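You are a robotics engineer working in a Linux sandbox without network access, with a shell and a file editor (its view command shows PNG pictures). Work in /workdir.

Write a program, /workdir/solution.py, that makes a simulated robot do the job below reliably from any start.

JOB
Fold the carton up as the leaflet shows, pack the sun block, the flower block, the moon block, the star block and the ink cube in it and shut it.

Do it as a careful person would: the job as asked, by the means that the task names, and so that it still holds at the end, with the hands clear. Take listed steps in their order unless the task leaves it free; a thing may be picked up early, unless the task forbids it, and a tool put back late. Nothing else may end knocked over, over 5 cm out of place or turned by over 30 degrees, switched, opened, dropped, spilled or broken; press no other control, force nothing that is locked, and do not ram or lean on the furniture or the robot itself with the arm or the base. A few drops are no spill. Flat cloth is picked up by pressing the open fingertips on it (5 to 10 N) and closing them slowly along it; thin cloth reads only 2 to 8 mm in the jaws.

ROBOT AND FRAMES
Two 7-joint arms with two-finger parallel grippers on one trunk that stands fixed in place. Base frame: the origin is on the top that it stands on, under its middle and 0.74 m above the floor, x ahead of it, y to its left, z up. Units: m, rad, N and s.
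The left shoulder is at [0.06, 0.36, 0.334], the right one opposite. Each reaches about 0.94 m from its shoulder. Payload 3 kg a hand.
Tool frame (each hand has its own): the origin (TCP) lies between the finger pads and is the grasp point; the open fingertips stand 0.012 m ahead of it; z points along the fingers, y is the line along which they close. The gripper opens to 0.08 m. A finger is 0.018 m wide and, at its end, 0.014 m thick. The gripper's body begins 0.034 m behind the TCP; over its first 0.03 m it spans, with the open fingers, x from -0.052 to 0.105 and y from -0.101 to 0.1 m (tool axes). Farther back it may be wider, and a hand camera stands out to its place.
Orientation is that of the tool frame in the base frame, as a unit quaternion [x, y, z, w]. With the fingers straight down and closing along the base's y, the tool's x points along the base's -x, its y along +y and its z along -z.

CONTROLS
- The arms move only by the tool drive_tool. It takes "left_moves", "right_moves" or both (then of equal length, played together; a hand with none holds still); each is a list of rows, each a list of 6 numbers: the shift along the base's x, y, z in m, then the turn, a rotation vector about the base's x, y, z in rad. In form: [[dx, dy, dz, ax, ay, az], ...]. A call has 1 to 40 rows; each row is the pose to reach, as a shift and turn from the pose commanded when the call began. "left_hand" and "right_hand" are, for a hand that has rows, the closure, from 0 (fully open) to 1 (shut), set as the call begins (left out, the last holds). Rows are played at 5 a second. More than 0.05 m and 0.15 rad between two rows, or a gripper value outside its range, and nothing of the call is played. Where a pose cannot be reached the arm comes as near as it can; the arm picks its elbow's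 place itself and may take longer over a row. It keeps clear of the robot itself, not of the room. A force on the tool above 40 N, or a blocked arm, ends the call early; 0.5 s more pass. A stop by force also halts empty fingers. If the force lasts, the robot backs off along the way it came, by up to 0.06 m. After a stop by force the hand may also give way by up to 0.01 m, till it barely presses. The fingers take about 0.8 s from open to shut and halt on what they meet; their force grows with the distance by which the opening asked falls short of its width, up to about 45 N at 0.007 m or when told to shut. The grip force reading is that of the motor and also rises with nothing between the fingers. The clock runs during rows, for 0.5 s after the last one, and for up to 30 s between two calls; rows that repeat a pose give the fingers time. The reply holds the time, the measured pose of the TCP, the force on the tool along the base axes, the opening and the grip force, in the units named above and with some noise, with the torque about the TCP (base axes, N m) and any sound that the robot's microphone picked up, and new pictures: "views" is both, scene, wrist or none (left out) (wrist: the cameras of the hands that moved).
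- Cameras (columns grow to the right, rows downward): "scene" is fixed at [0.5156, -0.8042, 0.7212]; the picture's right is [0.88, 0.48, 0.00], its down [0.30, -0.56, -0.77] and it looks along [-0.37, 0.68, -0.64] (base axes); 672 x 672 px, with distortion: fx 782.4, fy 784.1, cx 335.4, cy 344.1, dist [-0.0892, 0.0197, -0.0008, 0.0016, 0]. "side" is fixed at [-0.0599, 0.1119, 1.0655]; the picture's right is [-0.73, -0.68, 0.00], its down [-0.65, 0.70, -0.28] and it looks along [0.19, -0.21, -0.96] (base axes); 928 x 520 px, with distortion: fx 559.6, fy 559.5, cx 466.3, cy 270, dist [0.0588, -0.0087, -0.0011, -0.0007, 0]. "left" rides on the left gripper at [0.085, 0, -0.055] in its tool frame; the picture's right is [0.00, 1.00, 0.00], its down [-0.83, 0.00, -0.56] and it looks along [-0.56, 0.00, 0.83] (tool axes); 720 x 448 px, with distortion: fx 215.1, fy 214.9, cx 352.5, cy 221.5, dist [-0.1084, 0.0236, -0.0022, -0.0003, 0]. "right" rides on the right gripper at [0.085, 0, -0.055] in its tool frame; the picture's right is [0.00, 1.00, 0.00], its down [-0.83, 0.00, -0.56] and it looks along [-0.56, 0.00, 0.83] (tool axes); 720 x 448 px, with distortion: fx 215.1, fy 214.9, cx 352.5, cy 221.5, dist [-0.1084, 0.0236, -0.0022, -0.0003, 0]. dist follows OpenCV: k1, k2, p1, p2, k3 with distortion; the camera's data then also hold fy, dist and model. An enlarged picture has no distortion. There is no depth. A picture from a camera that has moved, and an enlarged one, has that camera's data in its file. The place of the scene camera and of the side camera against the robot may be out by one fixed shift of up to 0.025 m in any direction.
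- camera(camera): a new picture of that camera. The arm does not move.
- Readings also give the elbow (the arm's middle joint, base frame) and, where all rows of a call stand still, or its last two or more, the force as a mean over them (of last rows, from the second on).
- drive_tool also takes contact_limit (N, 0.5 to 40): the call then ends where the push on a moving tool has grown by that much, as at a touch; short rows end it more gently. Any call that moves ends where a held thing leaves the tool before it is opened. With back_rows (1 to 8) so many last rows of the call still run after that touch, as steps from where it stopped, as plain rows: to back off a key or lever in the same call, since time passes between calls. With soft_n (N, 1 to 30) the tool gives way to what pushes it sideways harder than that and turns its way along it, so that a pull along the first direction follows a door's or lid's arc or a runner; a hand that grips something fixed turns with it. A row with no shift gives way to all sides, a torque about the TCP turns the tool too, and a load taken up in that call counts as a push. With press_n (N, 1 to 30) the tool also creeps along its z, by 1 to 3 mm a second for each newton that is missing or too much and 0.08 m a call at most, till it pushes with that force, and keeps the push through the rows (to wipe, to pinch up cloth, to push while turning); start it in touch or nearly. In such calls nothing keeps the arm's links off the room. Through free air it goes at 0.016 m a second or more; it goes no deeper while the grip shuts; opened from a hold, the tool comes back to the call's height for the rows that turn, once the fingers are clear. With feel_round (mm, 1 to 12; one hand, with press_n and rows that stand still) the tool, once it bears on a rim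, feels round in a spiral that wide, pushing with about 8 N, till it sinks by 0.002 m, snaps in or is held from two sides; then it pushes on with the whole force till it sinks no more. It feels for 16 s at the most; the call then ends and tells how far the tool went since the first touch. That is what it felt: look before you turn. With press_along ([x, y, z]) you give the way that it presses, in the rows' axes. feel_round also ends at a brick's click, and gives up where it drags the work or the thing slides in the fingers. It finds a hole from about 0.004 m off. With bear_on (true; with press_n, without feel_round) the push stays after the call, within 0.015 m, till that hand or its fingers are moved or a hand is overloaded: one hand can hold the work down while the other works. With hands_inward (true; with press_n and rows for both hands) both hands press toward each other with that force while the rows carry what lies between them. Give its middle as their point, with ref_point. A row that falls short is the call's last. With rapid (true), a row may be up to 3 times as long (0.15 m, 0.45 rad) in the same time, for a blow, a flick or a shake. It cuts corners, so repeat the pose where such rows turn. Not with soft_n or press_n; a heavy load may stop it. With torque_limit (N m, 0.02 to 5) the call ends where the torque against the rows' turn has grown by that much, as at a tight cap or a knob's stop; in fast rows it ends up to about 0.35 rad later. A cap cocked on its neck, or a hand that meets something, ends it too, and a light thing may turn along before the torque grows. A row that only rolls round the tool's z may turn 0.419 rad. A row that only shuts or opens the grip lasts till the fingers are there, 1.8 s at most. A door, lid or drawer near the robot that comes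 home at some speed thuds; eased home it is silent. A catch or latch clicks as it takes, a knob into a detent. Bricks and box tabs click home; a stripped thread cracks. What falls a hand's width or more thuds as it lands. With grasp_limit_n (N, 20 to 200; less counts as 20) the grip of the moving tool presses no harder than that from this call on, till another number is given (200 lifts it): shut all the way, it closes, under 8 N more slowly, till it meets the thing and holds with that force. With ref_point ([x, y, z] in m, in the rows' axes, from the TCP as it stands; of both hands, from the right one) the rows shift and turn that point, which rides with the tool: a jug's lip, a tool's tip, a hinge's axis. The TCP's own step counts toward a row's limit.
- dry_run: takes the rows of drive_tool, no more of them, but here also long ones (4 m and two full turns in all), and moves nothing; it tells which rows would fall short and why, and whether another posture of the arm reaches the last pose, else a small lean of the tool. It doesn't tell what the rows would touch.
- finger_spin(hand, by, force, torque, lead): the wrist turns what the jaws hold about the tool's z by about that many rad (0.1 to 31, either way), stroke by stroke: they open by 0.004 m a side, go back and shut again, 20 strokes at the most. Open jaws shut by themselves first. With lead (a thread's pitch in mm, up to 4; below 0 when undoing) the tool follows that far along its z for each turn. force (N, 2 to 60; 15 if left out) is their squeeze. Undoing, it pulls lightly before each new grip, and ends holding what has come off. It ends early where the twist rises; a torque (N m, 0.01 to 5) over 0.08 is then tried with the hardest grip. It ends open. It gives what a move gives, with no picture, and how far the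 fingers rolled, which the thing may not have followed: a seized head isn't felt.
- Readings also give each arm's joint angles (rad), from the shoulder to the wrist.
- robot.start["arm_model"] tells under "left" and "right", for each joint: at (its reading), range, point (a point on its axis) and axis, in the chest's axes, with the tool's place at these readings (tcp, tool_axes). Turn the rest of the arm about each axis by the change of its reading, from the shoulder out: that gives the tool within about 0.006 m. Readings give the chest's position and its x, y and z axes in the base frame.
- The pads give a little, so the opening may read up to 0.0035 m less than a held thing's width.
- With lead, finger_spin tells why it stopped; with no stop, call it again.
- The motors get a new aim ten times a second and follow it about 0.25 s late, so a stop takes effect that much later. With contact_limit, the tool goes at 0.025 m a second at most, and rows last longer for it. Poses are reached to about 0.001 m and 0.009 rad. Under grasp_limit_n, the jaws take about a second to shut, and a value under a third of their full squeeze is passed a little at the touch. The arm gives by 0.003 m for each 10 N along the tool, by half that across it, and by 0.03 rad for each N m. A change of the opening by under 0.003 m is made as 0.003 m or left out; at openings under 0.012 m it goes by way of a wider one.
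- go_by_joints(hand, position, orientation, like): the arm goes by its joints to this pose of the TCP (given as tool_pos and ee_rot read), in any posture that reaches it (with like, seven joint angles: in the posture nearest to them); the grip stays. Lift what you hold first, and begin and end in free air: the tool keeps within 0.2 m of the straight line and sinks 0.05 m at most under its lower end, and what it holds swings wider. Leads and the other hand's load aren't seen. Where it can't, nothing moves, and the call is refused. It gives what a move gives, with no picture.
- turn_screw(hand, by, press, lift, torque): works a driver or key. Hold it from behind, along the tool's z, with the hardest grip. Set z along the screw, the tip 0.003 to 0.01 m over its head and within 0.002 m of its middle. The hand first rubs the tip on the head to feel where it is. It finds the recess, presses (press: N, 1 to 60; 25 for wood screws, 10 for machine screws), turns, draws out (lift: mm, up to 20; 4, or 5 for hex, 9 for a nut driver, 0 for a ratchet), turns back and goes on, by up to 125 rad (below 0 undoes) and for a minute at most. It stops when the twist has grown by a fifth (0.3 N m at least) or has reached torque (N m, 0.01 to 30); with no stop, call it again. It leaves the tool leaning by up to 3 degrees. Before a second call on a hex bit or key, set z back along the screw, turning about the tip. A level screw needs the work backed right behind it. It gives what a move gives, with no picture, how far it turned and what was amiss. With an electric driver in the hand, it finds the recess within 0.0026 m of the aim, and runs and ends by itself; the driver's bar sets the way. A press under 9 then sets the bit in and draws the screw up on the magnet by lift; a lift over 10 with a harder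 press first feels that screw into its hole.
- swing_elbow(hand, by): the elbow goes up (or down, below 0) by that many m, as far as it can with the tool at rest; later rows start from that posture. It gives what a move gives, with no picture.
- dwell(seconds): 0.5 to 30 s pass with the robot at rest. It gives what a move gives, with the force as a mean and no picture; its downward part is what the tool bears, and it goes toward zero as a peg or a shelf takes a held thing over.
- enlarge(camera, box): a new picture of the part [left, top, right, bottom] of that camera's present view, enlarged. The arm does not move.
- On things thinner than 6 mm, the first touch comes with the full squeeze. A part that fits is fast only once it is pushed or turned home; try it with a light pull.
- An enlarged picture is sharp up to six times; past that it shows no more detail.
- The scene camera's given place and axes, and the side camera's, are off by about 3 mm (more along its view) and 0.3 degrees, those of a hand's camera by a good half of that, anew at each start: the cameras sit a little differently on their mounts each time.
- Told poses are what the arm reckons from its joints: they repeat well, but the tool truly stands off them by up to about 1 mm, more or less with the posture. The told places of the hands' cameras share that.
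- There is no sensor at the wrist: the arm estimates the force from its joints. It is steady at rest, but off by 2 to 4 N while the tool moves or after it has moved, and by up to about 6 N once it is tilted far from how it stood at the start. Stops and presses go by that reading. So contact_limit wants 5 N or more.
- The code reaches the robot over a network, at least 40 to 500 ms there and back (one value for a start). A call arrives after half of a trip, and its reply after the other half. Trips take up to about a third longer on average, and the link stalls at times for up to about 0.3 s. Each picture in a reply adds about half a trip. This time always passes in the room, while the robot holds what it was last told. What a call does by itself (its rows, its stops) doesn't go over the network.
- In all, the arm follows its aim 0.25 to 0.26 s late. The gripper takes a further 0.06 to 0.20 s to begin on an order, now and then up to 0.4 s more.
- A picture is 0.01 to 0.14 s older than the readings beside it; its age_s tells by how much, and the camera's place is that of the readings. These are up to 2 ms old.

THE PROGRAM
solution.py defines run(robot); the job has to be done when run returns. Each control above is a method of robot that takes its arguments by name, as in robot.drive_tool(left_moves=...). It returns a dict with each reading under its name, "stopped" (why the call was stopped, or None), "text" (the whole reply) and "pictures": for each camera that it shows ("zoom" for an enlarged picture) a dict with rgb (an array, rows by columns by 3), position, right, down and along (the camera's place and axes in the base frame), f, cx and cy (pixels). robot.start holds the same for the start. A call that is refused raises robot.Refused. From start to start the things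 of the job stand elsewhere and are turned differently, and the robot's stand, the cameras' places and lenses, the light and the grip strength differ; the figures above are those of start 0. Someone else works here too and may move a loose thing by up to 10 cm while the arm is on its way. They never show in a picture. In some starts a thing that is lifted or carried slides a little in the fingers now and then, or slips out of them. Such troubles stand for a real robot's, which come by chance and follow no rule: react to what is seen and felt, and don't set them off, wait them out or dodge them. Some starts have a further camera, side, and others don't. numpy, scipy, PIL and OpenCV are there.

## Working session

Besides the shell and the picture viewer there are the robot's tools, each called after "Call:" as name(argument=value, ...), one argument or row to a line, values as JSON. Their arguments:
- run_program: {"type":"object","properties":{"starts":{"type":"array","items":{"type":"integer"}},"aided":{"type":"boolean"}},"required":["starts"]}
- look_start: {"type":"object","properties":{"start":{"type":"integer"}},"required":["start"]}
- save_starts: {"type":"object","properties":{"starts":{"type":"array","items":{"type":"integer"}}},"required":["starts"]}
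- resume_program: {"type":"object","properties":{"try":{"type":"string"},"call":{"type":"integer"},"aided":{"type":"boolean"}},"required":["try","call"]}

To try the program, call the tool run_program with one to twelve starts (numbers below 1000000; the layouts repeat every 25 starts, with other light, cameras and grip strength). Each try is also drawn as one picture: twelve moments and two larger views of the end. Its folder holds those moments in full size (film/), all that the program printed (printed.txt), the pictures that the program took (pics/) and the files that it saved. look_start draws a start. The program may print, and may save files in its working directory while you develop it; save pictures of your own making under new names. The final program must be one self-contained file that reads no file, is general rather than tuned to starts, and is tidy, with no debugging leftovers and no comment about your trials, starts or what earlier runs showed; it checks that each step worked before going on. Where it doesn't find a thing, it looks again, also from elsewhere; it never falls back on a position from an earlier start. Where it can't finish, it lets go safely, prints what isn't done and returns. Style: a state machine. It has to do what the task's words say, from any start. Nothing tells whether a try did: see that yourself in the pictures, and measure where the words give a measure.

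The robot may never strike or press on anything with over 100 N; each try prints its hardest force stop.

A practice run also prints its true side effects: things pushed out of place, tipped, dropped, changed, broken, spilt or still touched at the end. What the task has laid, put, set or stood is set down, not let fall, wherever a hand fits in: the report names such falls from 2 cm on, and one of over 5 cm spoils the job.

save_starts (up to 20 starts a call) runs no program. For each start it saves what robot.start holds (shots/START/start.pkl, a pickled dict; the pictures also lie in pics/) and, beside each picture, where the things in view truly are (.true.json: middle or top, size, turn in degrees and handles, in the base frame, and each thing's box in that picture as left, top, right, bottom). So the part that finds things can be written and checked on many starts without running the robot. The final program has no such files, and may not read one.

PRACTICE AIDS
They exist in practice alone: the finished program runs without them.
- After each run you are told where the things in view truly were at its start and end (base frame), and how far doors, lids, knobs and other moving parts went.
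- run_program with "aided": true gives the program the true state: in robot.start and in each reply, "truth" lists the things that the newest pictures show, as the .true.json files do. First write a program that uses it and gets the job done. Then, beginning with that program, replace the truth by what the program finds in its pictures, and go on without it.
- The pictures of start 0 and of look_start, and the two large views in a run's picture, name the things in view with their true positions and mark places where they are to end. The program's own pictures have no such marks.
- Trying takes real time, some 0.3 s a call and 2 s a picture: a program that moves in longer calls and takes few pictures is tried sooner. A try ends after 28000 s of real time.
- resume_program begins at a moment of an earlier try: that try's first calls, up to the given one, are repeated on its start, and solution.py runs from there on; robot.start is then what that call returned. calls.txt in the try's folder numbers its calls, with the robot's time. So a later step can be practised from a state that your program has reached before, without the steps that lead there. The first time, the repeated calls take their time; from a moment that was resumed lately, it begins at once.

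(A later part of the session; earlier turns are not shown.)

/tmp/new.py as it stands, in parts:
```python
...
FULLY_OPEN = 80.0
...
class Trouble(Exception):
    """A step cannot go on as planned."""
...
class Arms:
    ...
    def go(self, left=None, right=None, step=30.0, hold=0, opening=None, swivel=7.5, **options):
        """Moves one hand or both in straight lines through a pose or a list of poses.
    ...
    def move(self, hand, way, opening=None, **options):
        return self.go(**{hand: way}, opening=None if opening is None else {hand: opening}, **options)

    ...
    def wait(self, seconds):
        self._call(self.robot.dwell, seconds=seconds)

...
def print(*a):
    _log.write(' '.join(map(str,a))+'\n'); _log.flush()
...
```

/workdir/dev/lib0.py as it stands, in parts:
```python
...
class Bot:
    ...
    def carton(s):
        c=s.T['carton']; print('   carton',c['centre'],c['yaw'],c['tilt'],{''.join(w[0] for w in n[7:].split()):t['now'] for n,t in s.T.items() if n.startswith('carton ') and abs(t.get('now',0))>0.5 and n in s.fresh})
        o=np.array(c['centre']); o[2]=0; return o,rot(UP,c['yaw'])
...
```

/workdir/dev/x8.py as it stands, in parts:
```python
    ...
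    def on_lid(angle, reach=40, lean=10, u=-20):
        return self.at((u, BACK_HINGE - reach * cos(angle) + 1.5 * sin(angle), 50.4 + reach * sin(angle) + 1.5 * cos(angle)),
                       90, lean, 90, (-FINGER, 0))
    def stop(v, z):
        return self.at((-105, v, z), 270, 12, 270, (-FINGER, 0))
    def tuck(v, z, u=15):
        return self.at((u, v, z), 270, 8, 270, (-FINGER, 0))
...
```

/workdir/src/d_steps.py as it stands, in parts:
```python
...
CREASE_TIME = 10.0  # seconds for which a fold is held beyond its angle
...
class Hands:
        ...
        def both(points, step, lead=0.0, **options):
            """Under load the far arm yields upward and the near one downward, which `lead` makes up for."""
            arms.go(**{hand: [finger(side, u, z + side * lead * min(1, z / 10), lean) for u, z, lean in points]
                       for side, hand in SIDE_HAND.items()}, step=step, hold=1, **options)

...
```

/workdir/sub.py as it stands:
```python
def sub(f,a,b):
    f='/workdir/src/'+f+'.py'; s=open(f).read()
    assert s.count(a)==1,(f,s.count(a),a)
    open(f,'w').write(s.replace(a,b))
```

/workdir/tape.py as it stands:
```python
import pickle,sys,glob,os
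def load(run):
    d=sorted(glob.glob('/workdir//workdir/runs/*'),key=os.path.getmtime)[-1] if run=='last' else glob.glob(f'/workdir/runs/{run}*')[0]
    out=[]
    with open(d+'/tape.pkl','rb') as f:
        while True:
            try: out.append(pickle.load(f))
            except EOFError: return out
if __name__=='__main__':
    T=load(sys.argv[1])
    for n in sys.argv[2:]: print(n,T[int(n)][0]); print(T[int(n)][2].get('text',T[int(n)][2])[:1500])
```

```bash
cd /workdir; sed -n '/live from here/,$p' runs/121_start514/log.txt | grep -v camer | cut -c1-220 | tail -24
```

```text
#365 drive r=312,-91,78 F=1,0,4 op=44
  PK 20 du 4.9 dv -3.9 dyaw -1.8 z 2.0 back w=90 lid=66 flap=68 near w=89 far wi=93 near s=nan far si=89 near b=90 far ba=90 FR [1.  0.3 4.1] FL [ 0.3  0.  -1.6]
#367 go_by l=269,69,82 F=3,1,0 op=80
#368 drive l=239,48,79 F=0,1,0 op=64
  PK before tuck du 4.9 dv -3.9 dyaw -1.8 z 2.0 back w=90 lid=66 flap=68 near w=nan far wi=93 near s=nan far si=nan near b=nan far ba=90 FR [1.1 0.4 3.4] FL [0.3 0.7 0.2]
#370 drive l=248,12,78 F=-2,5,-2 op=64
  PK tuck du 4.0 dv -3.6 dyaw -1.8 z 2.0 back w=90 lid=62 flap=109 near w=nan far wi=93 near s=nan far si=nan near b=nan far ba=90 FR [-0.3 -4.6 10.5] FL [-1.5  4.7 -1.8]
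#372 drive l=249,13,74 F=-0,3,-1 op=64 r=313,-91,78 F=-0,-3,10 op=44
  PK 17 du 4.0 dv -3.6 dyaw -1.8 z 2.0 back w=90 lid=65 flap=109 near w=nan far wi=93 near s=nan far si=nan near b=nan far ba=90 FR [-0.2 -2.7  9.9] FL [-0.5  3.3 -1. ]
#374 drive l=249,13,71 F=-0,3,0 op=64 r=312,-90,75 F=1,-4,8 op=44
  PK 14 du 4.0 dv -3.6 dyaw -1.8 z 2.0 back w=90 lid=70 flap=110 near w=nan far wi=93 near s=nan far si=nan near b=nan far ba=90 FR [ 0.6 -3.5  7.9] FL [-0.4  2.8  0.5]
#376 drive l=248,14,69 F=0,2,1 op=64 r=312,-89,73 F=1,-3,8 op=44
  PK 11 du 4.0 dv -3.6 dyaw -0.8 z 2.0 back w=90 lid=73 flap=109 near w=nan far wi=93 near s=nan far si=nan near b=nan far ba=90 FR [ 0.8 -3.   7.9] FL [0.4 2.3 0.8]
#378 drive l=248,16,69 F=-0,2,-1 op=64 r=312,-88,71 F=0,-3,10 op=44
  PK 8 du 4.0 dv -3.6 dyaw -0.8 z 2.0 back w=90 lid=76 flap=106 near w=nan far wi=93 near s=nan far si=nan near b=nan far ba=90 FR [ 0.4 -2.7 10.5] FL [-0.2  1.8 -0.6]
#380 drive l=247,17,69 F=1,1,-1 op=64 r=312,-88,70 F=1,-2,9 op=44
  PK 6 du 4.0 dv -3.6 dyaw -0.8 z 2.0 back w=90 lid=79 flap=101 near w=nan far wi=93 near s=nan far si=nan near b=nan far ba=90 FR [ 0.9 -2.4  9.1] FL [ 0.8  1.4 -0.6]
#382 drive l=258,73,91 F=-1,0,-1 op=64
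  PK left away du 4.0 dv -3.6 dyaw -0.8 z 2.0 back w=90 lid=80 flap=96 near w=nan far wi=93 near s=nan far si=89 near b=nan far ba=90 FR [ 2.1 -0.7  4.9] FL [-1.4  0.5 -0.8]
#384 drive r=312,-88,65 F=-1,-2,6 op=44
  PK 0 du 4.0 dv -3.6 dyaw -0.8 z 2.0 back w=90 lid=91 flap=89 near w=nan far wi=93 near s=nan far si=89 near b=nan far ba=90 FR [-1.4 -1.7  6.2] FL [-1.2  0.6 -0.8]
#386 dwell
#387 drive r=328,-132,133 F=0,-0,0 op=44
  PK end du 4.0 dv -3.6 dyaw -0.8 z 2.0 back w=87 lid=92 flap=88 near w=nan far wi=nan near s=nan far si=nan near b=89 far ba=89 FR [ 0.3 -0.2  0. ] FL [-1.3  0.5 -0.8]
```

```bash
cd /workdir; python3 - <<'EOF'
from sub import sub
sub('d_steps','''        arms.move("left", stop(-82, 62), FULLY_OPEN)
        arms.go(left=[stop(-82, 22), stop(-74.5, 22)], step=10, hold=1)
''','''        arms.move("left", stop(-88, 62), FULLY_OPEN)
        if not arms.go(left=stop(-88, 22), step=5, contact_limit=10):
            raise Trouble("a finger came down on the front wall")
        arms.go(left=stop(-74.5, 22), step=7, hold=1)
''')
sub('d_steps','''        arms.go(right=[on_lid(angle) for angle in (17, 14, 11)], left=[tuck(-59, z) for z in (63, 60, 58)], step=1.5, hold=1)
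        arms.go(left=[tuck(-100, 66), tuck(-115, 80, -10)], step=10)
        arms.go(right=[on_lid(angle) for angle in (8, 4, 0)], step=2, hold=1)
        self.carton.angle.update({"back wall": 89, "lid": 92, "flap": 88})
        arms.wait(CREASE_TIME)
''','''
        # The left finger stays until the end of the flap is well below the top of the front wall.
        arms.go(right=[on_lid(angle) for angle in (17, 14, 11, 8, 6)], step=1.5, hold=2,
                left=[tuck(v, z) for v, z in ((-59, 63), (-59, 60), (-60, 58), (-61.5, 58), (-63, 58))])
        arms.go(left=[tuck(-100, 66), tuck(-115, 80, -10)], step=10)
        self.carton.angle.update({"back wall": 89, "lid": 92, "flap": 88})
        if arms.go(right=[on_lid(4), on_lid(0)], step=2, hold=1, contact_limit=20):
            arms.wait(CREASE_TIME)
''')
EOF
python3 - <<'EOF'
import glob,re
for d in sorted(glob.glob('/workdir/runs/118_*')+glob.glob('/workdir/runs/108_*')):
    L=open(d+'/log.txt').read().split('\n'); out=[]
    for i,l in enumerate(L):
        m=re.match(r'#\d+ drive l=[-\d]+,[-\d]+,(\d+) F=([-\d,]+) op=(48|16) r=[-\d]+,[-\d]+,(\d+) F=([-\d,]+)',l)
        if m and m[1] in('17','16','18') and abs(int(m[4])-17)<=1 and 'drive l=' in L[i-1] and ' r=' not in L[i-1].replace('drive r=',''):
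            pass
        if m and abs(int(m[1])-17)<=1 and abs(int(m[4])-17)<=1 and 'drive r=' in L[i-1]:
            n=L[i+1]; mm=re.match(r'#\d+ drive l=[-\d]+,[-\d]+,(\d+) F=([-\d,]+) op=\d+ r=[-\d]+,[-\d]+,(\d+) F=([-\d,]+) op=\d+(.*)',n)
            out.append(f'l z{mm[1]} {mm[2].split(",")[2]:>3} r z{mm[3]} {mm[4].split(",")[2]:>3} {mm[5][:70]}')
    print(d[-12:],' | '.join(out))
EOF
```

```text
108_start500 l z12   2 r z13  -1  STOP stopped in row 6 (right hand): the force on the tool passed its  | l z13   5 r z12   4 
108_start501 
108_start502 l z12   3 r z12   3  | l z12   2 r z12   3 
108_start503 l z13   3 r z12   4  | l z12   4 r z12   4 
108_start504 l z13   5 r z12   3  | l z12   3 r z12   4 
108_start505 l z13   4 r z12   4  | l z12   3 r z12   5 
108_start506 l z12   1 r z12   3  | l z12   4 r z12   3 
108_start507 l z12   2 r z12   3  | l z12   3 r z12   4 
108_start508 l z12   4 r z12   3  | l z12   5 r z12   4 
108_start509 l z12   4 r z12   3  | l z12   4 r z12   4 
108_start510 l z12   3 r z12   2  | l z12   2 r z13   3 
108_start511 l z12   3 r z12   4  | l z12   2 r z12   6 
118_start512 l z12   3 r z12   2  | l z12   2 r z12   4 
118_start513 l z13   7 r z13   6  | l z13   6 r z13   3 
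118_start514 l z12   4 r z12   2  | l z13   2 r z12  -0  STOP stopped in row 6 (right hand): the force on the tool passed its 
118_start515 l z12   4 r z12   2  | l z12   4 r z12  -0 
118_start516 l z12   1 r z12   3  | l z12   1 r z12   4 
118_start517 l z12   3 r z12   2  | l z13  -0 r z12  -1  STOP stopped in row 7 (right hand): the force on the tool passed its 
118_start518 l z12   3 r z12   4  | l z12   2 r z12   3 
118_start519 l z12   5 r z12   3  | l z12   6 r z12   6 
118_start520 l z12   3 r z12   3  | l z13   2 r z13   4 
118_start521 l z12   4 r z12   5  | l z12   4 r z12   7 
118_start523 l z12   1 r z12   5  | l z12   3 r z12   4 
118_start524 
```

```bash
cd /workdir; python3 - <<'EOF'
from tape import load
for r in ('118_start514','118_start517','108_start500'):
    T=load(r)
    for n,e in enumerate(T):
        s=e[2].get('stopped')
        if s and 'force on the tool' in s: print(r,n,s, '|', e[2]['text'][:300].replace('\n',' ')); 
EOF
for r in 118_start5*; do :; done; grep -h "STOP" runs/118_*/log.txt | sed 's/.*STOP//' | sed 's/row [0-9]*/row N/' | cut -c1-90 | sort | uniq -c
```

```text
118_start514 206 stopped in row 6 (right hand): the force on the tool passed its limit at 40 N (the readings are from after the stop); the commanded pose is now the measured one | t: 567.5 left_tool_pos: [0.1183, -0.1461, 0.0127] left_ee_rot: [-0.002, 1.0, -0.001, -0.001] left_wrist_force: [0.1, 0.4, 1.7] left_ft_torque: [-0.08, -0.13, 0.18] left_opening: 0.0161 left_grasp_force: 0.1 left_joint angles: [1.164, 0.555, 0.234, 2.302, -0.396, 0.318, 1.745] left_elbow: [0.1351, 0.
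118_start517 206 stopped in row 7 (right hand): the force on the tool passed its limit at 40 N (the readings are from after the stop); the commanded pose is now the measured one | t: 542.9 left_tool_pos: [0.1182, -0.1443, 0.0128] left_ee_rot: [0.001, 1.0, 0.001, -0.001] left_wrist_force: [0.5, 0.5, -0.2] left_ft_torque: [-0.09, 0.03, -0.01] left_opening: 0.0161 left_grasp_force: 0.1 left_joint angles: [1.168, 0.553, 0.23, 2.306, -0.389, 0.318, 1.733] left_elbow: [0.1351, 0.13
108_start500 59 stopped in row 6 (right hand): the force on the tool passed its limit at 40 N (the readings are from after the stop); the commanded pose is now the measured one | t: 110.8 left_tool_pos: [0.107, -0.1416, 0.0125] left_ee_rot: [-0.003, 1.0, 0.001, 0.0] left_wrist_force: [-0.5, 1.4, 1.9] left_ft_torque: [0.07, 0.01, 0.11] left_opening: 0.048 left_grasp_force: 0.0 left_joint angles: [1.197, 0.546, 0.223, 2.32, -0.387, 0.311, 1.763] left_elbow: [0.1281, 0.1371, 0.
108_start500 311 stopped in row 7 (right hand): the force on the tool changed by as much as was asked; the commanded pose now lies on the row's line, as far along as the tool got | t: 726.4 left_tool_pos: [0.3302, 0.6602, 0.3602] left_ee_rot: [-0.407, 0.914, 0.001, -0.001] left_wrist_force: [-1.0, 0.1, 0.2] left_ft_torque: [0.17, -0.11, 0.04] left_opening: 0.0162 left_grasp_force: 0.0 left_joint angles: [-0.866, -0.463, 0.026, 2.466, 0.01, 1.14, -0.009] left_elbow: [0.0179, 0.
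108_start500 359 stopped in row 7 (right hand): the force on the tool changed by as much as was asked; the commanded pose now lies on the row's line, as far along as the tool got | t: 806.2 left_tool_pos: [0.3303, 0.6601, 0.3602] left_ee_rot: [-0.407, 0.914, 0.001, -0.001] left_wrist_force: [-1.6, -0.8, 1.3] left_ft_torque: [0.31, -0.23, -0.03] left_opening: 0.0162 left_grasp_force: 0.0 left_joint angles: [-0.864, -0.463, 0.026, 2.466, 0.009, 1.14, -0.009] left_elbow: [0.0182,
      6  stopped in row N (left hand): the force on the tool changed by as much as was asked; the 
      1  stopped in row N (left hand): the force on the tool passed its limit at 43 N (the reading
     11  stopped in row N (left hand): the held thing left the tool; the commanded pose is now the
      7  stopped in row N (right hand): the force on the tool changed by as much as was asked; the
      2  stopped in row N (right hand): the force on the tool passed its limit at 40 N (the readin
      2  stopped in row N (right hand): the held thing left the tool; the commanded pose is now th
```

```bash
cd /workdir; python3 - <<'EOF'
from sub import sub
sub('d_steps','''        both([(edge + 6, -2, 0)], 1, contact_limit=30)''','''        both([(edge + 6, -2, 0)], 0.5, contact_limit=30)''')
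EOF
cp -r src bak/src_122; ./mk
```

```text
ok None
```

Call:
run_program(
  starts=[614,615,616,620,623,603,607,617,601,624,622,600],
)

```text
start 614: the program ran to its end; ended at 968 s after 416 calls; force stops 0; side effects: none; picture: runs/122_start614/film.png
truly, at the start (base frame, m): carton middle [0.207, -0.119, 0.002], turned 167.0 degrees; sun block middle [0.071, 0.15, 0.014], turned -101.0 degrees; carton inside top [0.207, -0.121, 0.003], turned 167.0 degrees; flower block middle [0.131, 0.138, 0.014], turned -101.0 degrees; moon block middle [0.251, 0.115, 0.014], turned -101.0 degrees; star block middle [0.311, 0.103, 0.014], turned -101.0 degrees; ink cube middle [0.191, 0.127, 0.014], turned -101.0 degrees; box folding leaflet middle [0.519, -0.086, 0.133], turned -91.0 degrees; yellow t-shirt middle [0.481, 0.349, 0.036], its own corners (two of the hem, then the upper outer ends) [[0.402, 0.345, 0.005], [0.474, 0.353, 0.005], [0.53, 0.251, 0.005], [0.426, 0.426, 0.005]], the middle of its top edge [0.565, 0.326, 0.009], 20% lying open; blue basket middle [0.478, 0.34, 0.04], turned -90.0 degrees; carton left front ear middle [0.332, -0.047, 0.002], turned to -0.0 degrees (shut 90.0, open 0.0); carton left side middle [0.311, -0.142, 0.002], turned to -0.0 degrees (shut 90.0, open 0.0); carton left back ear middle [0.29, -0.236, 0.002], turned to 0.0 degrees (shut 90.0, open 0.0)
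truly, at the end (base frame, m): carton middle [0.192, -0.077, 0.002], turned -166.0 degrees; sun block middle [0.199, -0.115, 0.013], turned -77.0 degrees; carton inside top [0.192, -0.079, 0.003], turned -166.0 degrees; flower block middle [0.217, -0.073, 0.013], turned -76.0 degrees; moon block middle [0.163, -0.086, 0.013], turned 13.0 degrees; star block middle [0.21, -0.038, 0.013], turned 13.0 degrees; ink cube middle [0.155, -0.05, 0.013], turned -77.0 degrees; box folding leaflet middle [0.525, -0.086, 0.133], turned -91.0 degrees; fabric ink pad middle [0.506, -0.572, 0.015], turned -84.0 degrees; folded yellow t-shirt middle [0.163, -0.585, 0.031], turned -89.0 degrees; folded yellow t-shirt middle [0.173, -0.581, 0.01], turned -91.0 degrees; fabric stamp middle [0.51, -0.65, 0.035], turned -90.0 degrees; green tray middle [0.508, -0.61, 0.008], turned -87.0 degrees; carton left lid wing middle [0.266, -0.063, 0.035], turned to 94.0 degrees (shut 90.0, open 0.0); carton left back ear middle [0.261, -0.131, 0.026], turned to 89.4 degrees (shut 90.0, open 0.0); carton left side middle [0.271, -0.058, 0.026], turned to 89.2 degrees (shut 90.0, open 0.0)
truly, parts that move: carton left front ear turns from 90 (shut) to 0 (open) degrees: -0 at the start, -0.5 to 140.6 on the way, 89.6 at the end; carton left side turns from 90 (shut) to 0 (open) degrees: -0 at the start, -0 to 134.7 on the way, 89.2 at the end; carton left back ear turns from 90 (shut) to 0 (open) degrees: 0 at the start, -0.6 to 140.7 on the way, 89.4 at the end; carton left lid wing turns from 90 (shut) to 0 (open) degrees: 0 at the start, 0 to 157.9 on the way, 94 at the end; carton wall top turns from 90 (shut) to 0 (open) degrees: -0 at the start, -0.2 to 97.5 on the way, 89.4 at the end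; carton inner wall turns from 90 (shut) to 0 (open) degrees: 0 at the start, 0 to 107.9 on the way, 89.8 at the end; carton front wall turns from 90 (shut) to 0 (open) degrees: -0 at the start, -0 to 90.7 on the way, 89.4 at the end; carton right front ear turns from 90 (shut) to 0 (open) degrees: -0 at the start, -0.3 to 151.6 on the way, 89.6 at the end

start 615: the program ran to its end; ended at 1108 s after 464 calls; force stops 0; side effects: none; picture: runs/122_start615/film.png
truly, at the start (base frame, m): carton middle [0.161, -0.119, 0.002], turned -171.0 degrees; sun block middle [0.032, 0.123, 0.014], turned -87.0 degrees; carton inside top [0.161, -0.121, 0.003], turned -171.0 degrees; flower block middle [0.093, 0.127, 0.014], turned -87.0 degrees; moon block middle [0.215, 0.134, 0.014], turned -87.0 degrees; star block middle [0.276, 0.138, 0.014], turned -87.0 degrees; ink cube middle [0.154, 0.13, 0.014], turned -87.0 degrees; box folding leaflet middle [0.524, -0.063, 0.133], turned -91.0 degrees; yellow t-shirt middle [0.481, 0.349, 0.036], its own corners (two of the hem, then the upper outer ends) [[0.402, 0.345, 0.005], [0.474, 0.353, 0.005], [0.53, 0.251, 0.005], [0.426, 0.426, 0.005]], the middle of its top edge [0.565, 0.326, 0.009], 20% lying open; blue basket middle [0.478, 0.34, 0.04], turned -90.0 degrees
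truly, at the end (base frame, m): carton middle [0.195, -0.071, 0.002], turned -166.0 degrees; sun block middle [0.203, -0.109, 0.013], turned -77.0 degrees; carton inside top [0.196, -0.072, 0.003], turned -166.0 degrees; flower block middle [0.221, -0.067, 0.013], turned -77.0 degrees; moon block middle [0.166, -0.081, 0.013], turned 14.0 degrees; star block middle [0.213, -0.032, 0.013], turned 14.0 degrees; ink cube middle [0.157, -0.044, 0.013], turned -77.0 degrees; box folding leaflet middle [0.528, -0.063, 0.133], turned -91.0 degrees; fabric ink pad middle [0.506, -0.572, 0.015], turned -84.0 degrees; folded yellow t-shirt middle [0.163, -0.585, 0.031], turned -89.0 degrees; folded yellow t-shirt middle [0.173, -0.581, 0.01], turned -91.0 degrees; fabric stamp middle [0.51, -0.65, 0.035], turned -90.0 degrees; green tray middle [0.508, -0.61, 0.008], turned -87.0 degrees; carton left lid wing middle [0.27, -0.056, 0.033], turned to 93.1 degrees (shut 90.0, open 0.0); carton left back ear middle [0.264, -0.124, 0.026], turned to 89.4 degrees (shut 90.0, open 0.0); carton left side middle [0.274, -0.051, 0.026], turned to 89.4 degrees (shut 90.0, open 0.0)
truly, parts that move: carton left side turns from 90 (shut) to 0 (open) degrees: -0 at the start, -0 to 135.5 on the way, 89.4 at the end; carton lid flap turns from 90 (shut) to 0 (open) degrees: 0 at the start, 0 to 115.9 on the way, 87.4 at the end; carton left lid wing turns from 90 (shut) to 0 (open) degrees: 0 at the start, 0 to 156.2 on the way, 93.1 at the end; carton left front ear turns from 90 (shut) to 0 (open) degrees: -0 at the start, -1.4 to 141.9 on the way, 89.6 at the end; carton front wall turns from 90 (shut) to 0 (open) degrees: -0 at the start, -0 to 90.6 on the way, 89.4 at the end; carton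 wall top turns from 90 (shut) to 0 (open) degrees: -0 at the start, -0.3 to 97.7 on the way, 89.3 at the end; carton inner wall turns from 90 (shut) to 0 (open) degrees: 0 at the start, 0 to 107.2 on the way, 89.9 at the end; carton lid turns from 90 (shut) to 0 (open) degrees: 0 at the start, -1.7 to 92.5 on the way, 92.2 at the end

start 616: the program ran to its end; ended at 1027 s after 454 calls; force stops 0; side effects: none; picture: runs/122_start616/film.png
truly, at the start (base frame, m): carton middle [0.134, -0.138, 0.002], turned -179.0 degrees; sun block middle [0.021, 0.169, 0.014], turned -104.0 degrees; carton inside top [0.134, -0.14, 0.003], turned -179.0 degrees; flower block middle [0.08, 0.154, 0.014], turned -104.0 degrees; moon block middle [0.199, 0.125, 0.014], turned -104.0 degrees; star block middle [0.258, 0.11, 0.014], turned -104.0 degrees; ink cube middle [0.139, 0.14, 0.014], turned -104.0 degrees; box folding leaflet middle [0.423, -0.174, 0.133], turned -96.0 degrees; yellow t-shirt middle [0.481, 0.349, 0.036], its own corners (two of the hem, then the upper outer ends) [[0.402, 0.345, 0.005], [0.474, 0.353, 0.005], [0.53, 0.251, 0.005], [0.426, 0.426, 0.005]], the middle of its top edge [0.565, 0.326, 0.009], 20% lying open; blue basket middle [0.478, 0.34, 0.04], turned -90.0 degrees; carton left front ear middle [0.238, -0.038, 0.002], turned to -0.0 degrees (shut 90.0, open 0.0); carton left side middle [0.24, -0.136, 0.002], turned to -0.0 degrees (shut 90.0, open 0.0)
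truly, at the end (base frame, m): carton middle [0.196, -0.067, 0.002], turned -165.0 degrees; sun block middle [0.205, -0.104, 0.013], turned -75.0 degrees; carton inside top [0.196, -0.069, 0.003], turned -165.0 degrees; flower block middle [0.223, -0.062, 0.013], turned -76.0 degrees; moon block middle [0.168, -0.077, 0.013], turned 15.0 degrees; ink cube middle [0.159, -0.041, 0.013], turned -76.0 degrees; box folding leaflet middle [0.426, -0.174, 0.133], turned -95.0 degrees; fabric ink pad middle [0.506, -0.572, 0.015], turned -84.0 degrees; folded yellow t-shirt middle [0.163, -0.585, 0.031], turned -89.0 degrees; folded yellow t-shirt middle [0.173, -0.581, 0.01], turned -91.0 degrees; fabric stamp middle [0.51, -0.65, 0.035], turned -90.0 degrees; green tray middle [0.508, -0.61, 0.008], turned -87.0 degrees; carton left lid wing middle [0.271, -0.052, 0.034], turned to 92.7 degrees (shut 90.0, open 0.0); carton left back ear middle [0.266, -0.12, 0.026], turned to 89.4 degrees (shut 90.0, open 0.0); carton left side middle [0.275, -0.047, 0.026], turned to 89.2 degrees (shut 90.0, open 0.0); carton lid middle [0.198, -0.074, 0.053], turned to 90.8 degrees (shut 90.0, open 0.0)
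truly, parts that move: carton left front ear turns from 90 (shut) to 0 (open) degrees: -0 at the start, -1.1 to 140.8 on the way, 89.6 at the end; carton left side turns from 90 (shut) to 0 (open) degrees: -0 at the start, -0 to 135.3 on the way, 89.2 at the end; carton left lid wing turns from 90 (shut) to 0 (open) degrees: 0 at the start, 0 to 155.7 on the way, 92.7 at the end; carton wall top turns from 90 (shut) to 0 (open) degrees: -0 at the start, -0.2 to 97.5 on the way, 89 at the end; carton inner wall turns from 90 (shut) to 0 (open) degrees: 0 at the start, 0 to 107.3 on the way, 90.2 at the end; carton front wall turns from 90 (shut) to 0 (open) degrees: -0 at the start, -0 to 90.7 on the way, 89.4 at the end; carton lid flap turns from 90 (shut) to 0 (open) degrees: 0 at the start, 0 to 117.4 on the way, 88.5 at the end; carton lid turns from 90 (shut) to 0 (open) degrees: 0 at the start, -1.9 to 91.3 on the way, 90.8 at the end

start 620: the program ran to its end; ended at 1117 s after 445 calls; force stops 0; side effects: none; picture: runs/122_start620/film.png
truly, at the start (base frame, m): carton middle [0.244, -0.094, 0.002], turned -165.0 degrees; sun block middle [0.041, 0.163, 0.014], turned -95.0 degrees; carton inside top [0.245, -0.095, 0.003], turned -165.0 degrees; flower block middle [0.102, 0.158, 0.014], turned -95.0 degrees; moon block middle [0.223, 0.148, 0.014], turned -95.0 degrees; star block middle [0.284, 0.144, 0.014], turned -95.0 degrees; ink cube middle [0.162, 0.153, 0.014], turned -95.0 degrees; box folding leaflet middle [0.515, -0.046, 0.133], turned -88.0 degrees; yellow t-shirt middle [0.481, 0.349, 0.036], its own corners (two of the hem, then the upper outer ends) [[0.402, 0.345, 0.005], [0.474, 0.353, 0.005],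 [0.53, 0.251, 0.005], [0.426, 0.426, 0.005]], the middle of its top edge [0.565, 0.326, 0.009], 20% lying open; blue basket middle [0.478, 0.34, 0.04], turned -90.0 degrees; carton left front ear middle [0.322, 0.028, 0.002], turned to -0.0 degrees (shut 90.0, open 0.0); carton left side middle [0.347, -0.066, 0.002], turned to -0.0 degrees (shut 90.0, open 0.0); carton left back ear middle [0.371, -0.159, 0.002], turned to 0.0 degrees (shut 90.0, open 0.0); carton front wall middle [0.219, 0.0, 0.002], turned to -0.0 degrees (shut 90.0, open 0.0); carton wall top middle [0.212, 0.026, 0.002], turned to -0.0 degrees (shut 90.0, open 0.0); carton inner wall middle [0.205, 0.053, 0.002], turned to 0.0 degrees (shut 90.0, open 0.0)
truly, at the end (base frame, m): carton middle [0.195, -0.07, 0.002], turned -164.0 degrees; sun block middle [0.206, -0.106, 0.013], turned -75.0 degrees; carton inside top [0.196, -0.072, 0.003], turned -164.0 degrees; flower block middle [0.223, -0.065, 0.013], turned -75.0 degrees; moon block middle [0.169, -0.078, 0.013], turned 16.0 degrees; star block middle [0.214, -0.031, 0.013], turned 15.0 degrees; ink cube middle [0.16, -0.044, 0.013], turned -74.0 degrees; box folding leaflet middle [0.518, -0.046, 0.133], turned -88.0 degrees; fabric ink pad middle [0.506, -0.572, 0.015], turned -84.0 degrees; folded yellow t-shirt middle [0.163, -0.585, 0.031], turned -89.0 degrees; folded yellow t-shirt middle [0.173, -0.581, 0.01], turned -91.0 degrees; fabric stamp middle [0.51, -0.65, 0.035], turned -90.0 degrees; green tray middle [0.508, -0.61, 0.008], turned -87.0 degrees; carton left lid wing middle [0.269, -0.054, 0.032], turned to 93.9 degrees (shut 90.0, open 0.0); carton left back ear middle [0.266, -0.122, 0.026], turned to 89.4 degrees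 (shut 90.0, open 0.0); carton left side middle [0.274, -0.048, 0.026], turned to 89.4 degrees (shut 90.0, open 0.0)
truly, parts that move: carton left front ear turns from 90 (shut) to 0 (open) degrees: -0 at the start, -1.7 to 141 on the way, 89.6 at the end; carton left side turns from 90 (shut) to 0 (open) degrees: -0 at the start, -0 to 135.7 on the way, 89.4 at the end; carton left back ear turns from 90 (shut) to 0 (open) degrees: 0 at the start, -1.8 to 140.1 on the way, 89.4 at the end; carton front wall turns from 90 (shut) to 0 (open) degrees: -0 at the start, -0 to 90.7 on the way, 89.4 at the end; carton wall top turns from 90 (shut) to 0 (open) degrees: -0 at the start, -0.2 to 96.8 on the way, 88.8 at the end; carton inner wall turns from 90 (shut) to 0 (open) degrees: 0 at the start, 0 to 109.6 on the way, 90.3 at the end; carton lid flap turns from 90 (shut) to 0 (open) degrees: 0 at the start, 0 to 115.4 on the way, 87.2 at the end; carton right front ear turns from 90 (shut) to 0 (open) degrees: -0 at the start, -0.4 to 152.7 on the way, 89.6 at the end

start 623: the program ran to its end; ended at 1050 s after 434 calls; force stops 0; side effects: none; picture: runs/122_start623/film.png
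truly, at the start (base frame, m): carton middle [0.167, -0.091, 0.002], turned 160.0 degrees; sun block middle [0.045, 0.144, 0.014], turned -91.0 degrees; carton inside top [0.166, -0.092, 0.003], turned 160.0 degrees; flower block middle [0.106, 0.142, 0.014], turned -91.0 degrees; moon block middle [0.228, 0.14, 0.014], turned -91.0 degrees; star block middle [0.289, 0.138, 0.014], turned -91.0 degrees; ink cube middle [0.167, 0.141, 0.014], turned -91.0 degrees; yellow t-shirt middle [0.481, 0.349, 0.036], its own corners (two of the hem, then the upper outer ends) [[0.402, 0.345, 0.005], [0.474, 0.353, 0.005], [0.53, 0.251, 0.005], [0.426, 0.426, 0.005]], the middle of its top edge [0.565, 0.326, 0.009], 20% lying open; box folding leaflet middle [0.462, -0.05, 0.133], turned -87.0 degrees; blue basket middle [0.478, 0.34, 0.04], turned -90.0 degrees; carton left front ear middle [0.3, -0.035, 0.002], turned to -0.0 degrees (shut 90.0, open 0.0); carton left side middle [0.267, -0.127, 0.002], turned to -0.0 degrees (shut 90.0, open 0.0); carton inner wall middle [0.219, 0.052, 0.002], turned to 0.0 degrees (shut 90.0, open 0.0); carton wall top middle [0.21, 0.026, 0.002], turned to -0.0 degrees (shut 90.0, open 0.0); carton front wall middle [0.2, 0.0, 0.002], turned to -0.0 degrees (shut 90.0, open 0.0)
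truly, at the end (base frame, m): carton middle [0.195, -0.066, 0.002], turned -167.0 degrees; sun block middle [0.202, -0.102, 0.013], turned -77.0 degrees; carton inside top [0.195, -0.068, 0.003], turned -167.0 degrees; flower block middle [0.222, -0.06, 0.013], turned -77.0 degrees; moon block middle [0.166, -0.071, 0.013], turned 12.0 degrees; star block middle [0.212, -0.023, 0.013], turned 13.0 degrees; ink cube middle [0.159, -0.037, 0.013], turned -77.0 degrees; box folding leaflet middle [0.466, -0.05, 0.133], turned -87.0 degrees; fabric ink pad middle [0.506, -0.572, 0.015], turned -84.0 degrees; folded yellow t-shirt middle [0.163, -0.585, 0.031], turned -89.0 degrees; folded yellow t-shirt middle [0.173, -0.581, 0.01], turned -91.0 degrees; fabric stamp middle [0.51, -0.65, 0.035], turned -90.0 degrees; green tray middle [0.508, -0.61, 0.008], turned -87.0 degrees; carton left lid wing middle [0.27, -0.053, 0.032], turned to 92.7 degrees (shut 90.0, open 0.0); carton left back ear middle [0.263, -0.121, 0.026], turned to 89.4 degrees (shut 90.0, open 0.0); carton left side middle [0.274, -0.048, 0.026], turned to 89.6 degrees (shut 90.0, open 0.0)
truly, parts that move: carton left front ear turns from 90 (shut) to 0 (open) degrees: -0 at the start, -0.6 to 140.4 on the way, 89.6 at the end; carton left side turns from 90 (shut) to 0 (open) degrees: -0 at the start, -0 to 134.8 on the way, 89.6 at the end; carton inner wall turns from 90 (shut) to 0 (open) degrees: 0 at the start, 0 to 106.8 on the way, 90.1 at the end; carton wall top turns from 90 (shut) to 0 (open) degrees: -0 at the start, -0.2 to 97.5 on the way, 89.1 at the end; carton front wall turns from 90 (shut) to 0 (open) degrees: -0 at the start, -0 to 90.6 on the way, 89.4 at the end; carton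 right front ear turns from 90 (shut) to 0 (open) degrees: -0 at the start, -0.3 to 151.5 on the way, 89.6 at the end; carton left lid wing turns from 90 (shut) to 0 (open) degrees: 0 at the start, 0 to 155.7 on the way, 92.7 at the end; carton left back ear turns from 90 (shut) to 0 (open) degrees: 0 at the start, -0.6 to 141.3 on the way, 89.4 at the end

start 603: the program ran to its end; ended at 948 s after 420 calls; force stops 0; side effects: none; picture: runs/122_start603/film.png
truly, at the start (base frame, m): carton middle [0.146, -0.139, 0.002], turned 166.0 degrees; sun block middle [0.027, 0.115, 0.014], turned -92.0 degrees; carton inside top [0.146, -0.141, 0.003], turned 166.0 degrees; flower block middle [0.088, 0.113, 0.014], turned -92.0 degrees; moon block middle [0.21, 0.11, 0.014], turned -92.0 degrees; star block middle [0.271, 0.108, 0.014], turned -92.0 degrees; ink cube middle [0.149, 0.112, 0.014], turned -92.0 degrees; yellow t-shirt middle [0.481, 0.299, 0.036], its own corners (two of the hem, then the upper outer ends) [[0.402, 0.295, 0.005], [0.474, 0.303, 0.005], [0.53, 0.201, 0.005], [0.426, 0.376, 0.005]], the middle of its top edge [0.565, 0.276, 0.009], 20% lying open; blue basket middle [0.478, 0.29, 0.04], turned -90.0 degrees; box folding leaflet middle [0.452, -0.194, 0.133], turned -101.0 degrees; carton left front ear middle [0.272, -0.07, 0.002], turned to -0.0 degrees (shut 90.0, open 0.0); carton left side middle [0.249, -0.165, 0.002], turned to -0.0 degrees (shut 90.0, open 0.0); carton left back ear middle [0.226, -0.257, 0.002], turned to 0.0 degrees (shut 90.0, open 0.0)
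truly, at the end (base frame, m): carton middle [0.193, -0.079, 0.002], turned -165.0 degrees; sun block middle [0.203, -0.116, 0.013], turned -74.0 degrees; carton inside top [0.193, -0.08, 0.003], turned -165.0 degrees; flower block middle [0.221, -0.072, 0.013], turned -75.0 degrees; moon block middle [0.167, -0.089, 0.013], turned 15.0 degrees; star block middle [0.212, -0.038, 0.013], turned 15.0 degrees; ink cube middle [0.158, -0.052, 0.013], turned -75.0 degrees; box folding leaflet middle [0.455, -0.193, 0.133], turned -100.0 degrees; fabric ink pad middle [0.506, -0.622, 0.015], turned -84.0 degrees; folded yellow t-shirt middle [0.163, -0.635, 0.031], turned -89.0 degrees; folded yellow t-shirt middle [0.173, -0.631, 0.01], turned -91.0 degrees; green tray middle [0.508, -0.66, 0.008], turned -87.0 degrees; fabric stamp middle [0.51, -0.7, 0.035], turned -90.0 degrees; carton left lid wing middle [0.267, -0.063, 0.033], turned to 93.7 degrees (shut 90.0, open 0.0); carton left back ear middle [0.262, -0.131, 0.026], turned to 89.4 degrees (shut 90.0, open 0.0); carton left side middle [0.272, -0.058, 0.026], turned to 89.4 degrees (shut 90.0, open 0.0)
truly, parts that move: carton left front ear turns from 90 (shut) to 0 (open) degrees: -0 at the start, -2.5 to 143.4 on the way, 89.6 at the end; carton left side turns from 90 (shut) to 0 (open) degrees: -0 at the start, -0 to 136.4 on the way, 89.4 at the end; carton left back ear turns from 90 (shut) to 0 (open) degrees: 0 at the start, -2.6 to 141 on the way, 89.4 at the end; carton left lid wing turns from 90 (shut) to 0 (open) degrees: 0 at the start, 0 to 157.5 on the way, 93.7 at the end; carton inner wall turns from 90 (shut) to 0 (open) degrees: 0 at the start, 0 to 109.9 on the way, 90.2 at the end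; carton wall top turns from 90 (shut) to 0 (open) degrees: -0 at the start, -0.2 to 98.4 on the way, 89 at the end; carton front wall turns from 90 (shut) to 0 (open) degrees: -0 at the start, -0 to 90.6 on the way, 89.4 at the end; carton right front ear turns from 90 (shut) to 0 (open) degrees: -0 at the start, -0.9 to 150.7 on the way, 89.6 at the end

start 607: the program ran to its end; ended at 986 s after 428 calls; force stops 1, the hardest at 40 N; side effects: none; picture: runs/122_start607/film.png
truly, at the start (base frame, m): carton middle [0.107, -0.189, 0.002], turned 162.0 degrees; sun block middle [0.035, 0.104, 0.014], turned -85.0 degrees; carton inside top [0.107, -0.19, 0.003], turned 162.0 degrees; flower block middle [0.096, 0.109, 0.014], turned -85.0 degrees; moon block middle [0.218, 0.119, 0.014], turned -85.0 degrees; star block middle [0.278, 0.125, 0.014], turned -85.0 degrees; ink cube middle [0.157, 0.114, 0.014], turned -85.0 degrees; yellow t-shirt middle [0.481, 0.299, 0.036], its own corners (two of the hem, then the upper outer ends) [[0.402, 0.295, 0.005], [0.474, 0.303, 0.005], [0.53, 0.201, 0.005], [0.426, 0.376, 0.005]], the middle of its top edge [0.565, 0.276, 0.009], 20% lying open; blue basket middle [0.478, 0.29, 0.04], turned -90.0 degrees; box folding leaflet middle [0.401, -0.256, 0.133], turned -92.0 degrees; carton left front ear middle [0.238, -0.129, 0.002], turned to -0.0 degrees (shut 90.0, open 0.0)
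truly, at the end (base frame, m): carton middle [0.194, -0.068, 0.002], turned -166.0 degrees; sun block middle [0.205, -0.103, 0.013], turned -77.0 degrees; carton inside top [0.195, -0.069, 0.003], turned -166.0 degrees; flower block middle [0.224, -0.064, 0.013], turned -77.0 degrees; moon block middle [0.168, -0.075, 0.013], turned 15.0 degrees; star block middle [0.215, -0.027, 0.013], turned 14.0 degrees; ink cube middle [0.159, -0.04, 0.013], turned -76.0 degrees; box folding leaflet middle [0.406, -0.254, 0.133], turned -91.0 degrees; fabric ink pad middle [0.506, -0.622, 0.015], turned -84.0 degrees; folded yellow t-shirt middle [0.163, -0.635, 0.031], turned -89.0 degrees; folded yellow t-shirt middle [0.173, -0.631, 0.01], turned -91.0 degrees; green tray middle [0.508, -0.66, 0.008], turned -87.0 degrees; fabric stamp middle [0.51, -0.7, 0.035], turned -90.0 degrees; carton left lid wing middle [0.269, -0.053, 0.031], turned to 93.4 degrees (shut 90.0, open 0.0); carton left back ear middle [0.264, -0.121, 0.026], turned to 89.4 degrees (shut 90.0, open 0.0); carton left side middle [0.274, -0.048, 0.026], turned to 89.7 degrees (shut 90.0, open 0.0)
truly, parts that move: carton left front ear turns from 90 (shut) to 0 (open) degrees: -0 at the start, -0.8 to 143.1 on the way, 89.6 at the end; carton inner wall turns from 90 (shut) to 0 (open) degrees: 0 at the start, 0 to 109.3 on the way, 90.6 at the end; carton wall top turns from 90 (shut) to 0 (open) degrees: -0 at the start, -0.2 to 98.4 on the way, 88.5 at the end; carton front wall turns from 90 (shut) to 0 (open) degrees: -0 at the start, -0 to 90.6 on the way, 89.4 at the end; carton left lid wing turns from 90 (shut) to 0 (open) degrees: 0 at the start, 0 to 156.9 on the way, 93.4 at the end; carton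 left back ear turns from 90 (shut) to 0 (open) degrees: 0 at the start, -0.9 to 142.2 on the way, 89.4 at the end; carton left side turns from 90 (shut) to 0 (open) degrees: -0 at the start, -0 to 135 on the way, 89.7 at the end; carton right front ear turns from 90 (shut) to 0 (open) degrees: -0 at the start, -1.1 to 150.2 on the way, 89.6 at the end

start 617: the program ran to its end; ended at 1008 s after 423 calls; force stops 1, the hardest at 40 N; side effects: none; picture: runs/122_start617/film.png
truly, at the start (base frame, m): carton middle [0.15, -0.178, 0.002], turned 169.0 degrees; sun block middle [0.007, 0.101, 0.014], turned -88.0 degrees; carton inside top [0.149, -0.18, 0.003], turned 169.0 degrees; flower block middle [0.068, 0.103, 0.014], turned -88.0 degrees; moon block middle [0.19, 0.106, 0.014], turned -88.0 degrees; star block middle [0.251, 0.108, 0.014], turned -88.0 degrees; ink cube middle [0.129, 0.104, 0.014], turned -88.0 degrees; box folding leaflet middle [0.453, -0.193, 0.133], turned -78.0 degrees; yellow t-shirt middle [0.481, 0.3, 0.036], its own corners (two of the hem, then the upper outer ends) [[0.402, 0.295, 0.005], [0.474, 0.303, 0.005], [0.53, 0.201, 0.005], [0.426, 0.376, 0.005]], the middle of its top edge [0.565, 0.277, 0.009], 20% lying open; blue basket middle [0.478, 0.29, 0.04], turned -90.0 degrees; carton left side middle [0.254, -0.198, 0.002], turned to -0.0 degrees (shut 90.0, open 0.0); carton left front ear middle [0.272, -0.102, 0.002], turned to -0.0 degrees (shut 90.0, open 0.0); carton left back ear middle [0.236, -0.292, 0.002], turned to 0.0 degrees (shut 90.0, open 0.0); carton left lid wing middle [0.207, -0.383, 0.002], turned to 0.0 degrees (shut 90.0, open 0.0)
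truly, at the end (base frame, m): carton middle [0.196, -0.063, 0.002], turned -166.0 degrees; sun block middle [0.203, -0.1, 0.013], turned -75.0 degrees; carton inside top [0.196, -0.065, 0.003], turned -166.0 degrees; flower block middle [0.221, -0.057, 0.013], turned -75.0 degrees; moon block middle [0.167, -0.072, 0.013], turned 14.0 degrees; star block middle [0.211, -0.022, 0.013], turned 14.0 degrees; ink cube middle [0.157, -0.036, 0.013], turned -76.0 degrees; box folding leaflet middle [0.453, -0.189, 0.133], turned -78.0 degrees; fabric ink pad middle [0.506, -0.622, 0.015], turned -84.0 degrees; folded yellow t-shirt middle [0.163, -0.635, 0.031], turned -89.0 degrees; folded yellow t-shirt middle [0.173, -0.631, 0.01], turned -91.0 degrees; green tray middle [0.508, -0.66, 0.008], turned -87.0 degrees; fabric stamp middle [0.51, -0.7, 0.035], turned -90.0 degrees; carton left back ear middle [0.265, -0.116, 0.026], turned to 89.4 degrees (shut 90.0, open 0.0); carton left lid wing middle [0.27, -0.049, 0.032], turned to 94.0 degrees (shut 90.0, open 0.0); carton left side middle [0.275, -0.043, 0.026], turned to 89.5 degrees (shut 90.0, open 0.0)
truly, parts that move: carton left side turns from 90 (shut) to 0 (open) degrees: -0 at the start, -0 to 135.9 on the way, 89.5 at the end; carton left front ear turns from 90 (shut) to 0 (open) degrees: -0 at the start, -1.9 to 141.1 on the way, 89.6 at the end; carton left back ear turns from 90 (shut) to 0 (open) degrees: 0 at the start, -1.9 to 140.6 on the way, 89.4 at the end; carton left lid wing turns from 90 (shut) to 0 (open) degrees: 0 at the start, 0 to 158 on the way, 94 at the end; carton inner wall turns from 90 (shut) to 0 (open) degrees: 0 at the start, 0 to 106.2 on the way, 90.2 at the end; carton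 wall top turns from 90 (shut) to 0 (open) degrees: -0 at the start, -0.3 to 97.6 on the way, 89 at the end; carton front wall turns from 90 (shut) to 0 (open) degrees: -0 at the start, -0 to 90.6 on the way, 89.4 at the end; carton lid flap turns from 90 (shut) to 0 (open) degrees: 0 at the start, 0 to 115.2 on the way, 87 at the end

start 601: the program ran to its end; ended at 1078 s after 428 calls; force stops 0; side effects: none; picture: runs/122_start601/film.png
truly, at the start (base frame, m): carton middle [0.144, 0.151, 0.002], turned -4.0 degrees; sun block middle [0.251, -0.142, 0.014], turned 88.0 degrees; carton inside top [0.144, 0.153, 0.003], turned -4.0 degrees; flower block middle [0.19, -0.14, 0.014], turned 88.0 degrees; moon block middle [0.068, -0.134, 0.014], turned 88.0 degrees; star block middle [0.007, -0.132, 0.014], turned 88.0 degrees; ink cube middle [0.129, -0.137, 0.014], turned 88.0 degrees; desk fan vanes middle [0.65, -0.733, 0.325], turned to 0.0 degrees (shut 0.0, open 180.0); desk fan speed dial middle [0.65, -0.705, 0.107], turned to 0.0 degrees (shut 0.0, open 120.0); desk fan middle [0.65, -0.775, 0.26], turned 180.0 degrees; carton right front ear middle [0.243, 0.047, 0.002], turned to -0.0 degrees (shut 90.0, open 0.0); carton right side middle [0.25, 0.144, 0.002], turned to -0.0 degrees (shut 90.0, open 0.0)
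truly, at the end (base frame, m): carton middle [0.195, 0.04, 0.002], turned -16.0 degrees; sun block middle [0.202, 0.073, 0.013], turned -15.0 degrees; carton inside top [0.195, 0.042, 0.003], turned -16.0 degrees; flower block middle [0.221, 0.035, 0.013], turned -15.0 degrees; moon block middle [0.167, 0.049, 0.013], turned 75.0 degrees; star block middle [0.211, -0.001, 0.013], turned 75.0 degrees; ink cube middle [0.157, 0.014, 0.013], turned 75.0 degrees; folded yellow t-shirt middle [0.087, 0.585, 0.031], turned 91.0 degrees; carton right front ear middle [0.227, -0.04, 0.026], turned to 89.6 degrees (shut 90.0, open 0.0); folded yellow t-shirt middle [0.077, 0.581, 0.01], turned 89.0 degrees; carton wall top middle [0.176, -0.026, 0.051], turned to 88.8 degrees (shut 90.0, open 0.0); order tray middle [0.13, -0.136, 0.005], turned 178.0 degrees
truly, parts that move: desk fan vanes turns from 0 (shut) to 180 (open) degrees: 0 at the start, 0 to 0 on the way, 0 at the end; desk fan speed dial turns from 0 (shut) to 120 (open) degrees: 0 at the start, 0 to 0 on the way, 0 at the end; carton right front ear turns from 90 (shut) to 0 (open) degrees: -0 at the start, -0.9 to 141.1 on the way, 89.6 at the end; carton right side turns from 90 (shut) to 0 (open) degrees: -0 at the start, -0 to 135 on the way, 89.5 at the end; carton inner wall turns from 90 (shut) to 0 (open) degrees: 0 at the start, 0 to 107.7 on the way, 90.4 at the end; carton wall top turns from 90 (shut) to 0 (open) degrees: -0 at the start, -0.2 to 96.5 on the way, 88.8 at the end; carton front wall turns from 90 (shut) to 0 (open) degrees: -0 at the start, -0.1 to 90.7 on the way, 89.4 at the end; carton right lid wing turns from 90 (shut) to 0 (open) degrees: 0 at the start, 0 to 159.7 on the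 way, 95.2 at the end

start 624: the program ran to its end; ended at 1058 s after 406 calls; force stops 0; side effects: none; picture: runs/122_start624/film.png
truly, at the start (base frame, m): carton middle [0.169, 0.13, 0.002], turned 15.0 degrees; sun block middle [0.24, -0.138, 0.014], turned 96.0 degrees; carton inside top [0.169, 0.132, 0.003], turned 15.0 degrees; flower block middle [0.179, -0.144, 0.014], turned 96.0 degrees; moon block middle [0.058, -0.155, 0.014], turned 96.0 degrees; star block middle [-0.003, -0.161, 0.014], turned 96.0 degrees; ink cube middle [0.119, -0.15, 0.014], turned 96.0 degrees; desk fan vanes middle [0.65, -0.733, 0.325], turned to 0.0 degrees (shut 0.0, open 180.0)
truly, at the end (base frame, m): carton middle [0.195, 0.044, 0.002], turned -17.0 degrees; sun block middle [0.206, 0.078, 0.013], turned -16.0 degrees; carton inside top [0.195, 0.046, 0.003], turned -17.0 degrees; flower block middle [0.223, 0.037, 0.013], turned -16.0 degrees; moon block middle [0.169, 0.054, 0.013], turned 73.0 degrees; star block middle [0.211, 0.0, 0.013], turned 73.0 degrees; ink cube middle [0.158, 0.019, 0.013], turned 73.0 degrees; folded yellow t-shirt middle [0.087, 0.585, 0.031], turned 91.0 degrees; folded yellow t-shirt middle [0.077, 0.581, 0.01], turned 89.0 degrees; carton right front ear middle [0.226, -0.037, 0.026], turned to 89.6 degrees (shut 90.0, open 0.0); carton wall top middle [0.175, -0.022, 0.051], turned to 89.0 degrees (shut 90.0, open 0.0); order tray middle [0.119, -0.148, 0.005], turned -175.0 degrees
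truly, parts that move: desk fan vanes turns from 0 (shut) to 180 (open) degrees: 0 at the start, 0 to 0 on the way, 0 at the end; carton right front ear turns from 90 (shut) to 0 (open) degrees: -0 at the start, -2.1 to 143.2 on the way, 89.6 at the end; carton right side turns from 90 (shut) to 0 (open) degrees: 0 at the start, 0 to 136.1 on the way, 89.5 at the end; carton inner wall turns from 90 (shut) to 0 (open) degrees: 0 at the start, 0 to 109.2 on the way, 90.2 at the end; carton wall top turns from 90 (shut) to 0 (open) degrees: -0 at the start, -0.2 to 97.3 on the way, 89 at the end; carton front wall turns from 90 (shut) to 0 (open) degrees: -0 at the start, -0.1 to 90.7 on the way, 89.4 at the end; carton left front ear turns from 90 (shut) to 0 (open) degrees: -0 at the start, -1.1 to 151.4 on the way, 89.6 at the end; carton left side turns from 90 (shut) to 0 (open) degrees: -0 at the start, -0 to 135.2 on the way, 89.5 at the end

start 622: the program ran to its end; ended at 1032 s after 443 calls; force stops 0; side effects: none; picture: runs/122_start622/film.png
truly, at the start (base frame, m): carton middle [0.179, -0.177, 0.002], turned -152.0 degrees; sun block middle [0.042, 0.123, 0.014], turned -96.0 degrees; carton inside top [0.18, -0.179, 0.003], turned -152.0 degrees; flower block middle [0.102, 0.117, 0.014], turned -96.0 degrees; moon block middle [0.224, 0.105, 0.014], turned -96.0 degrees; star block middle [0.284, 0.099, 0.014], turned -96.0 degrees; ink cube middle [0.163, 0.111, 0.014], turned -96.0 degrees; box folding leaflet middle [0.482, -0.206, 0.133], turned -79.0 degrees; yellow t-shirt middle [0.481, 0.299, 0.036], its own corners (two of the hem, then the upper outer ends) [[0.402, 0.295, 0.005], [0.474, 0.303, 0.005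], [0.53, 0.201, 0.005], [0.426, 0.376, 0.005]], the middle of its top edge [0.565, 0.276, 0.009], 20% lying open; blue basket middle [0.478, 0.29, 0.04], turned -90.0 degrees; carton left lid wing middle [0.353, -0.299, 0.002], turned to 0.0 degrees (shut 90.0, open 0.0); carton left back ear middle [0.318, -0.211, 0.002], turned to 0.0 degrees (shut 90.0, open 0.0); carton left side middle [0.272, -0.127, 0.002], turned to -0.0 degrees (shut 90.0, open 0.0); carton lid middle [0.268, -0.342, 0.002], turned to 0.0 degrees (shut 90.0, open 0.0)
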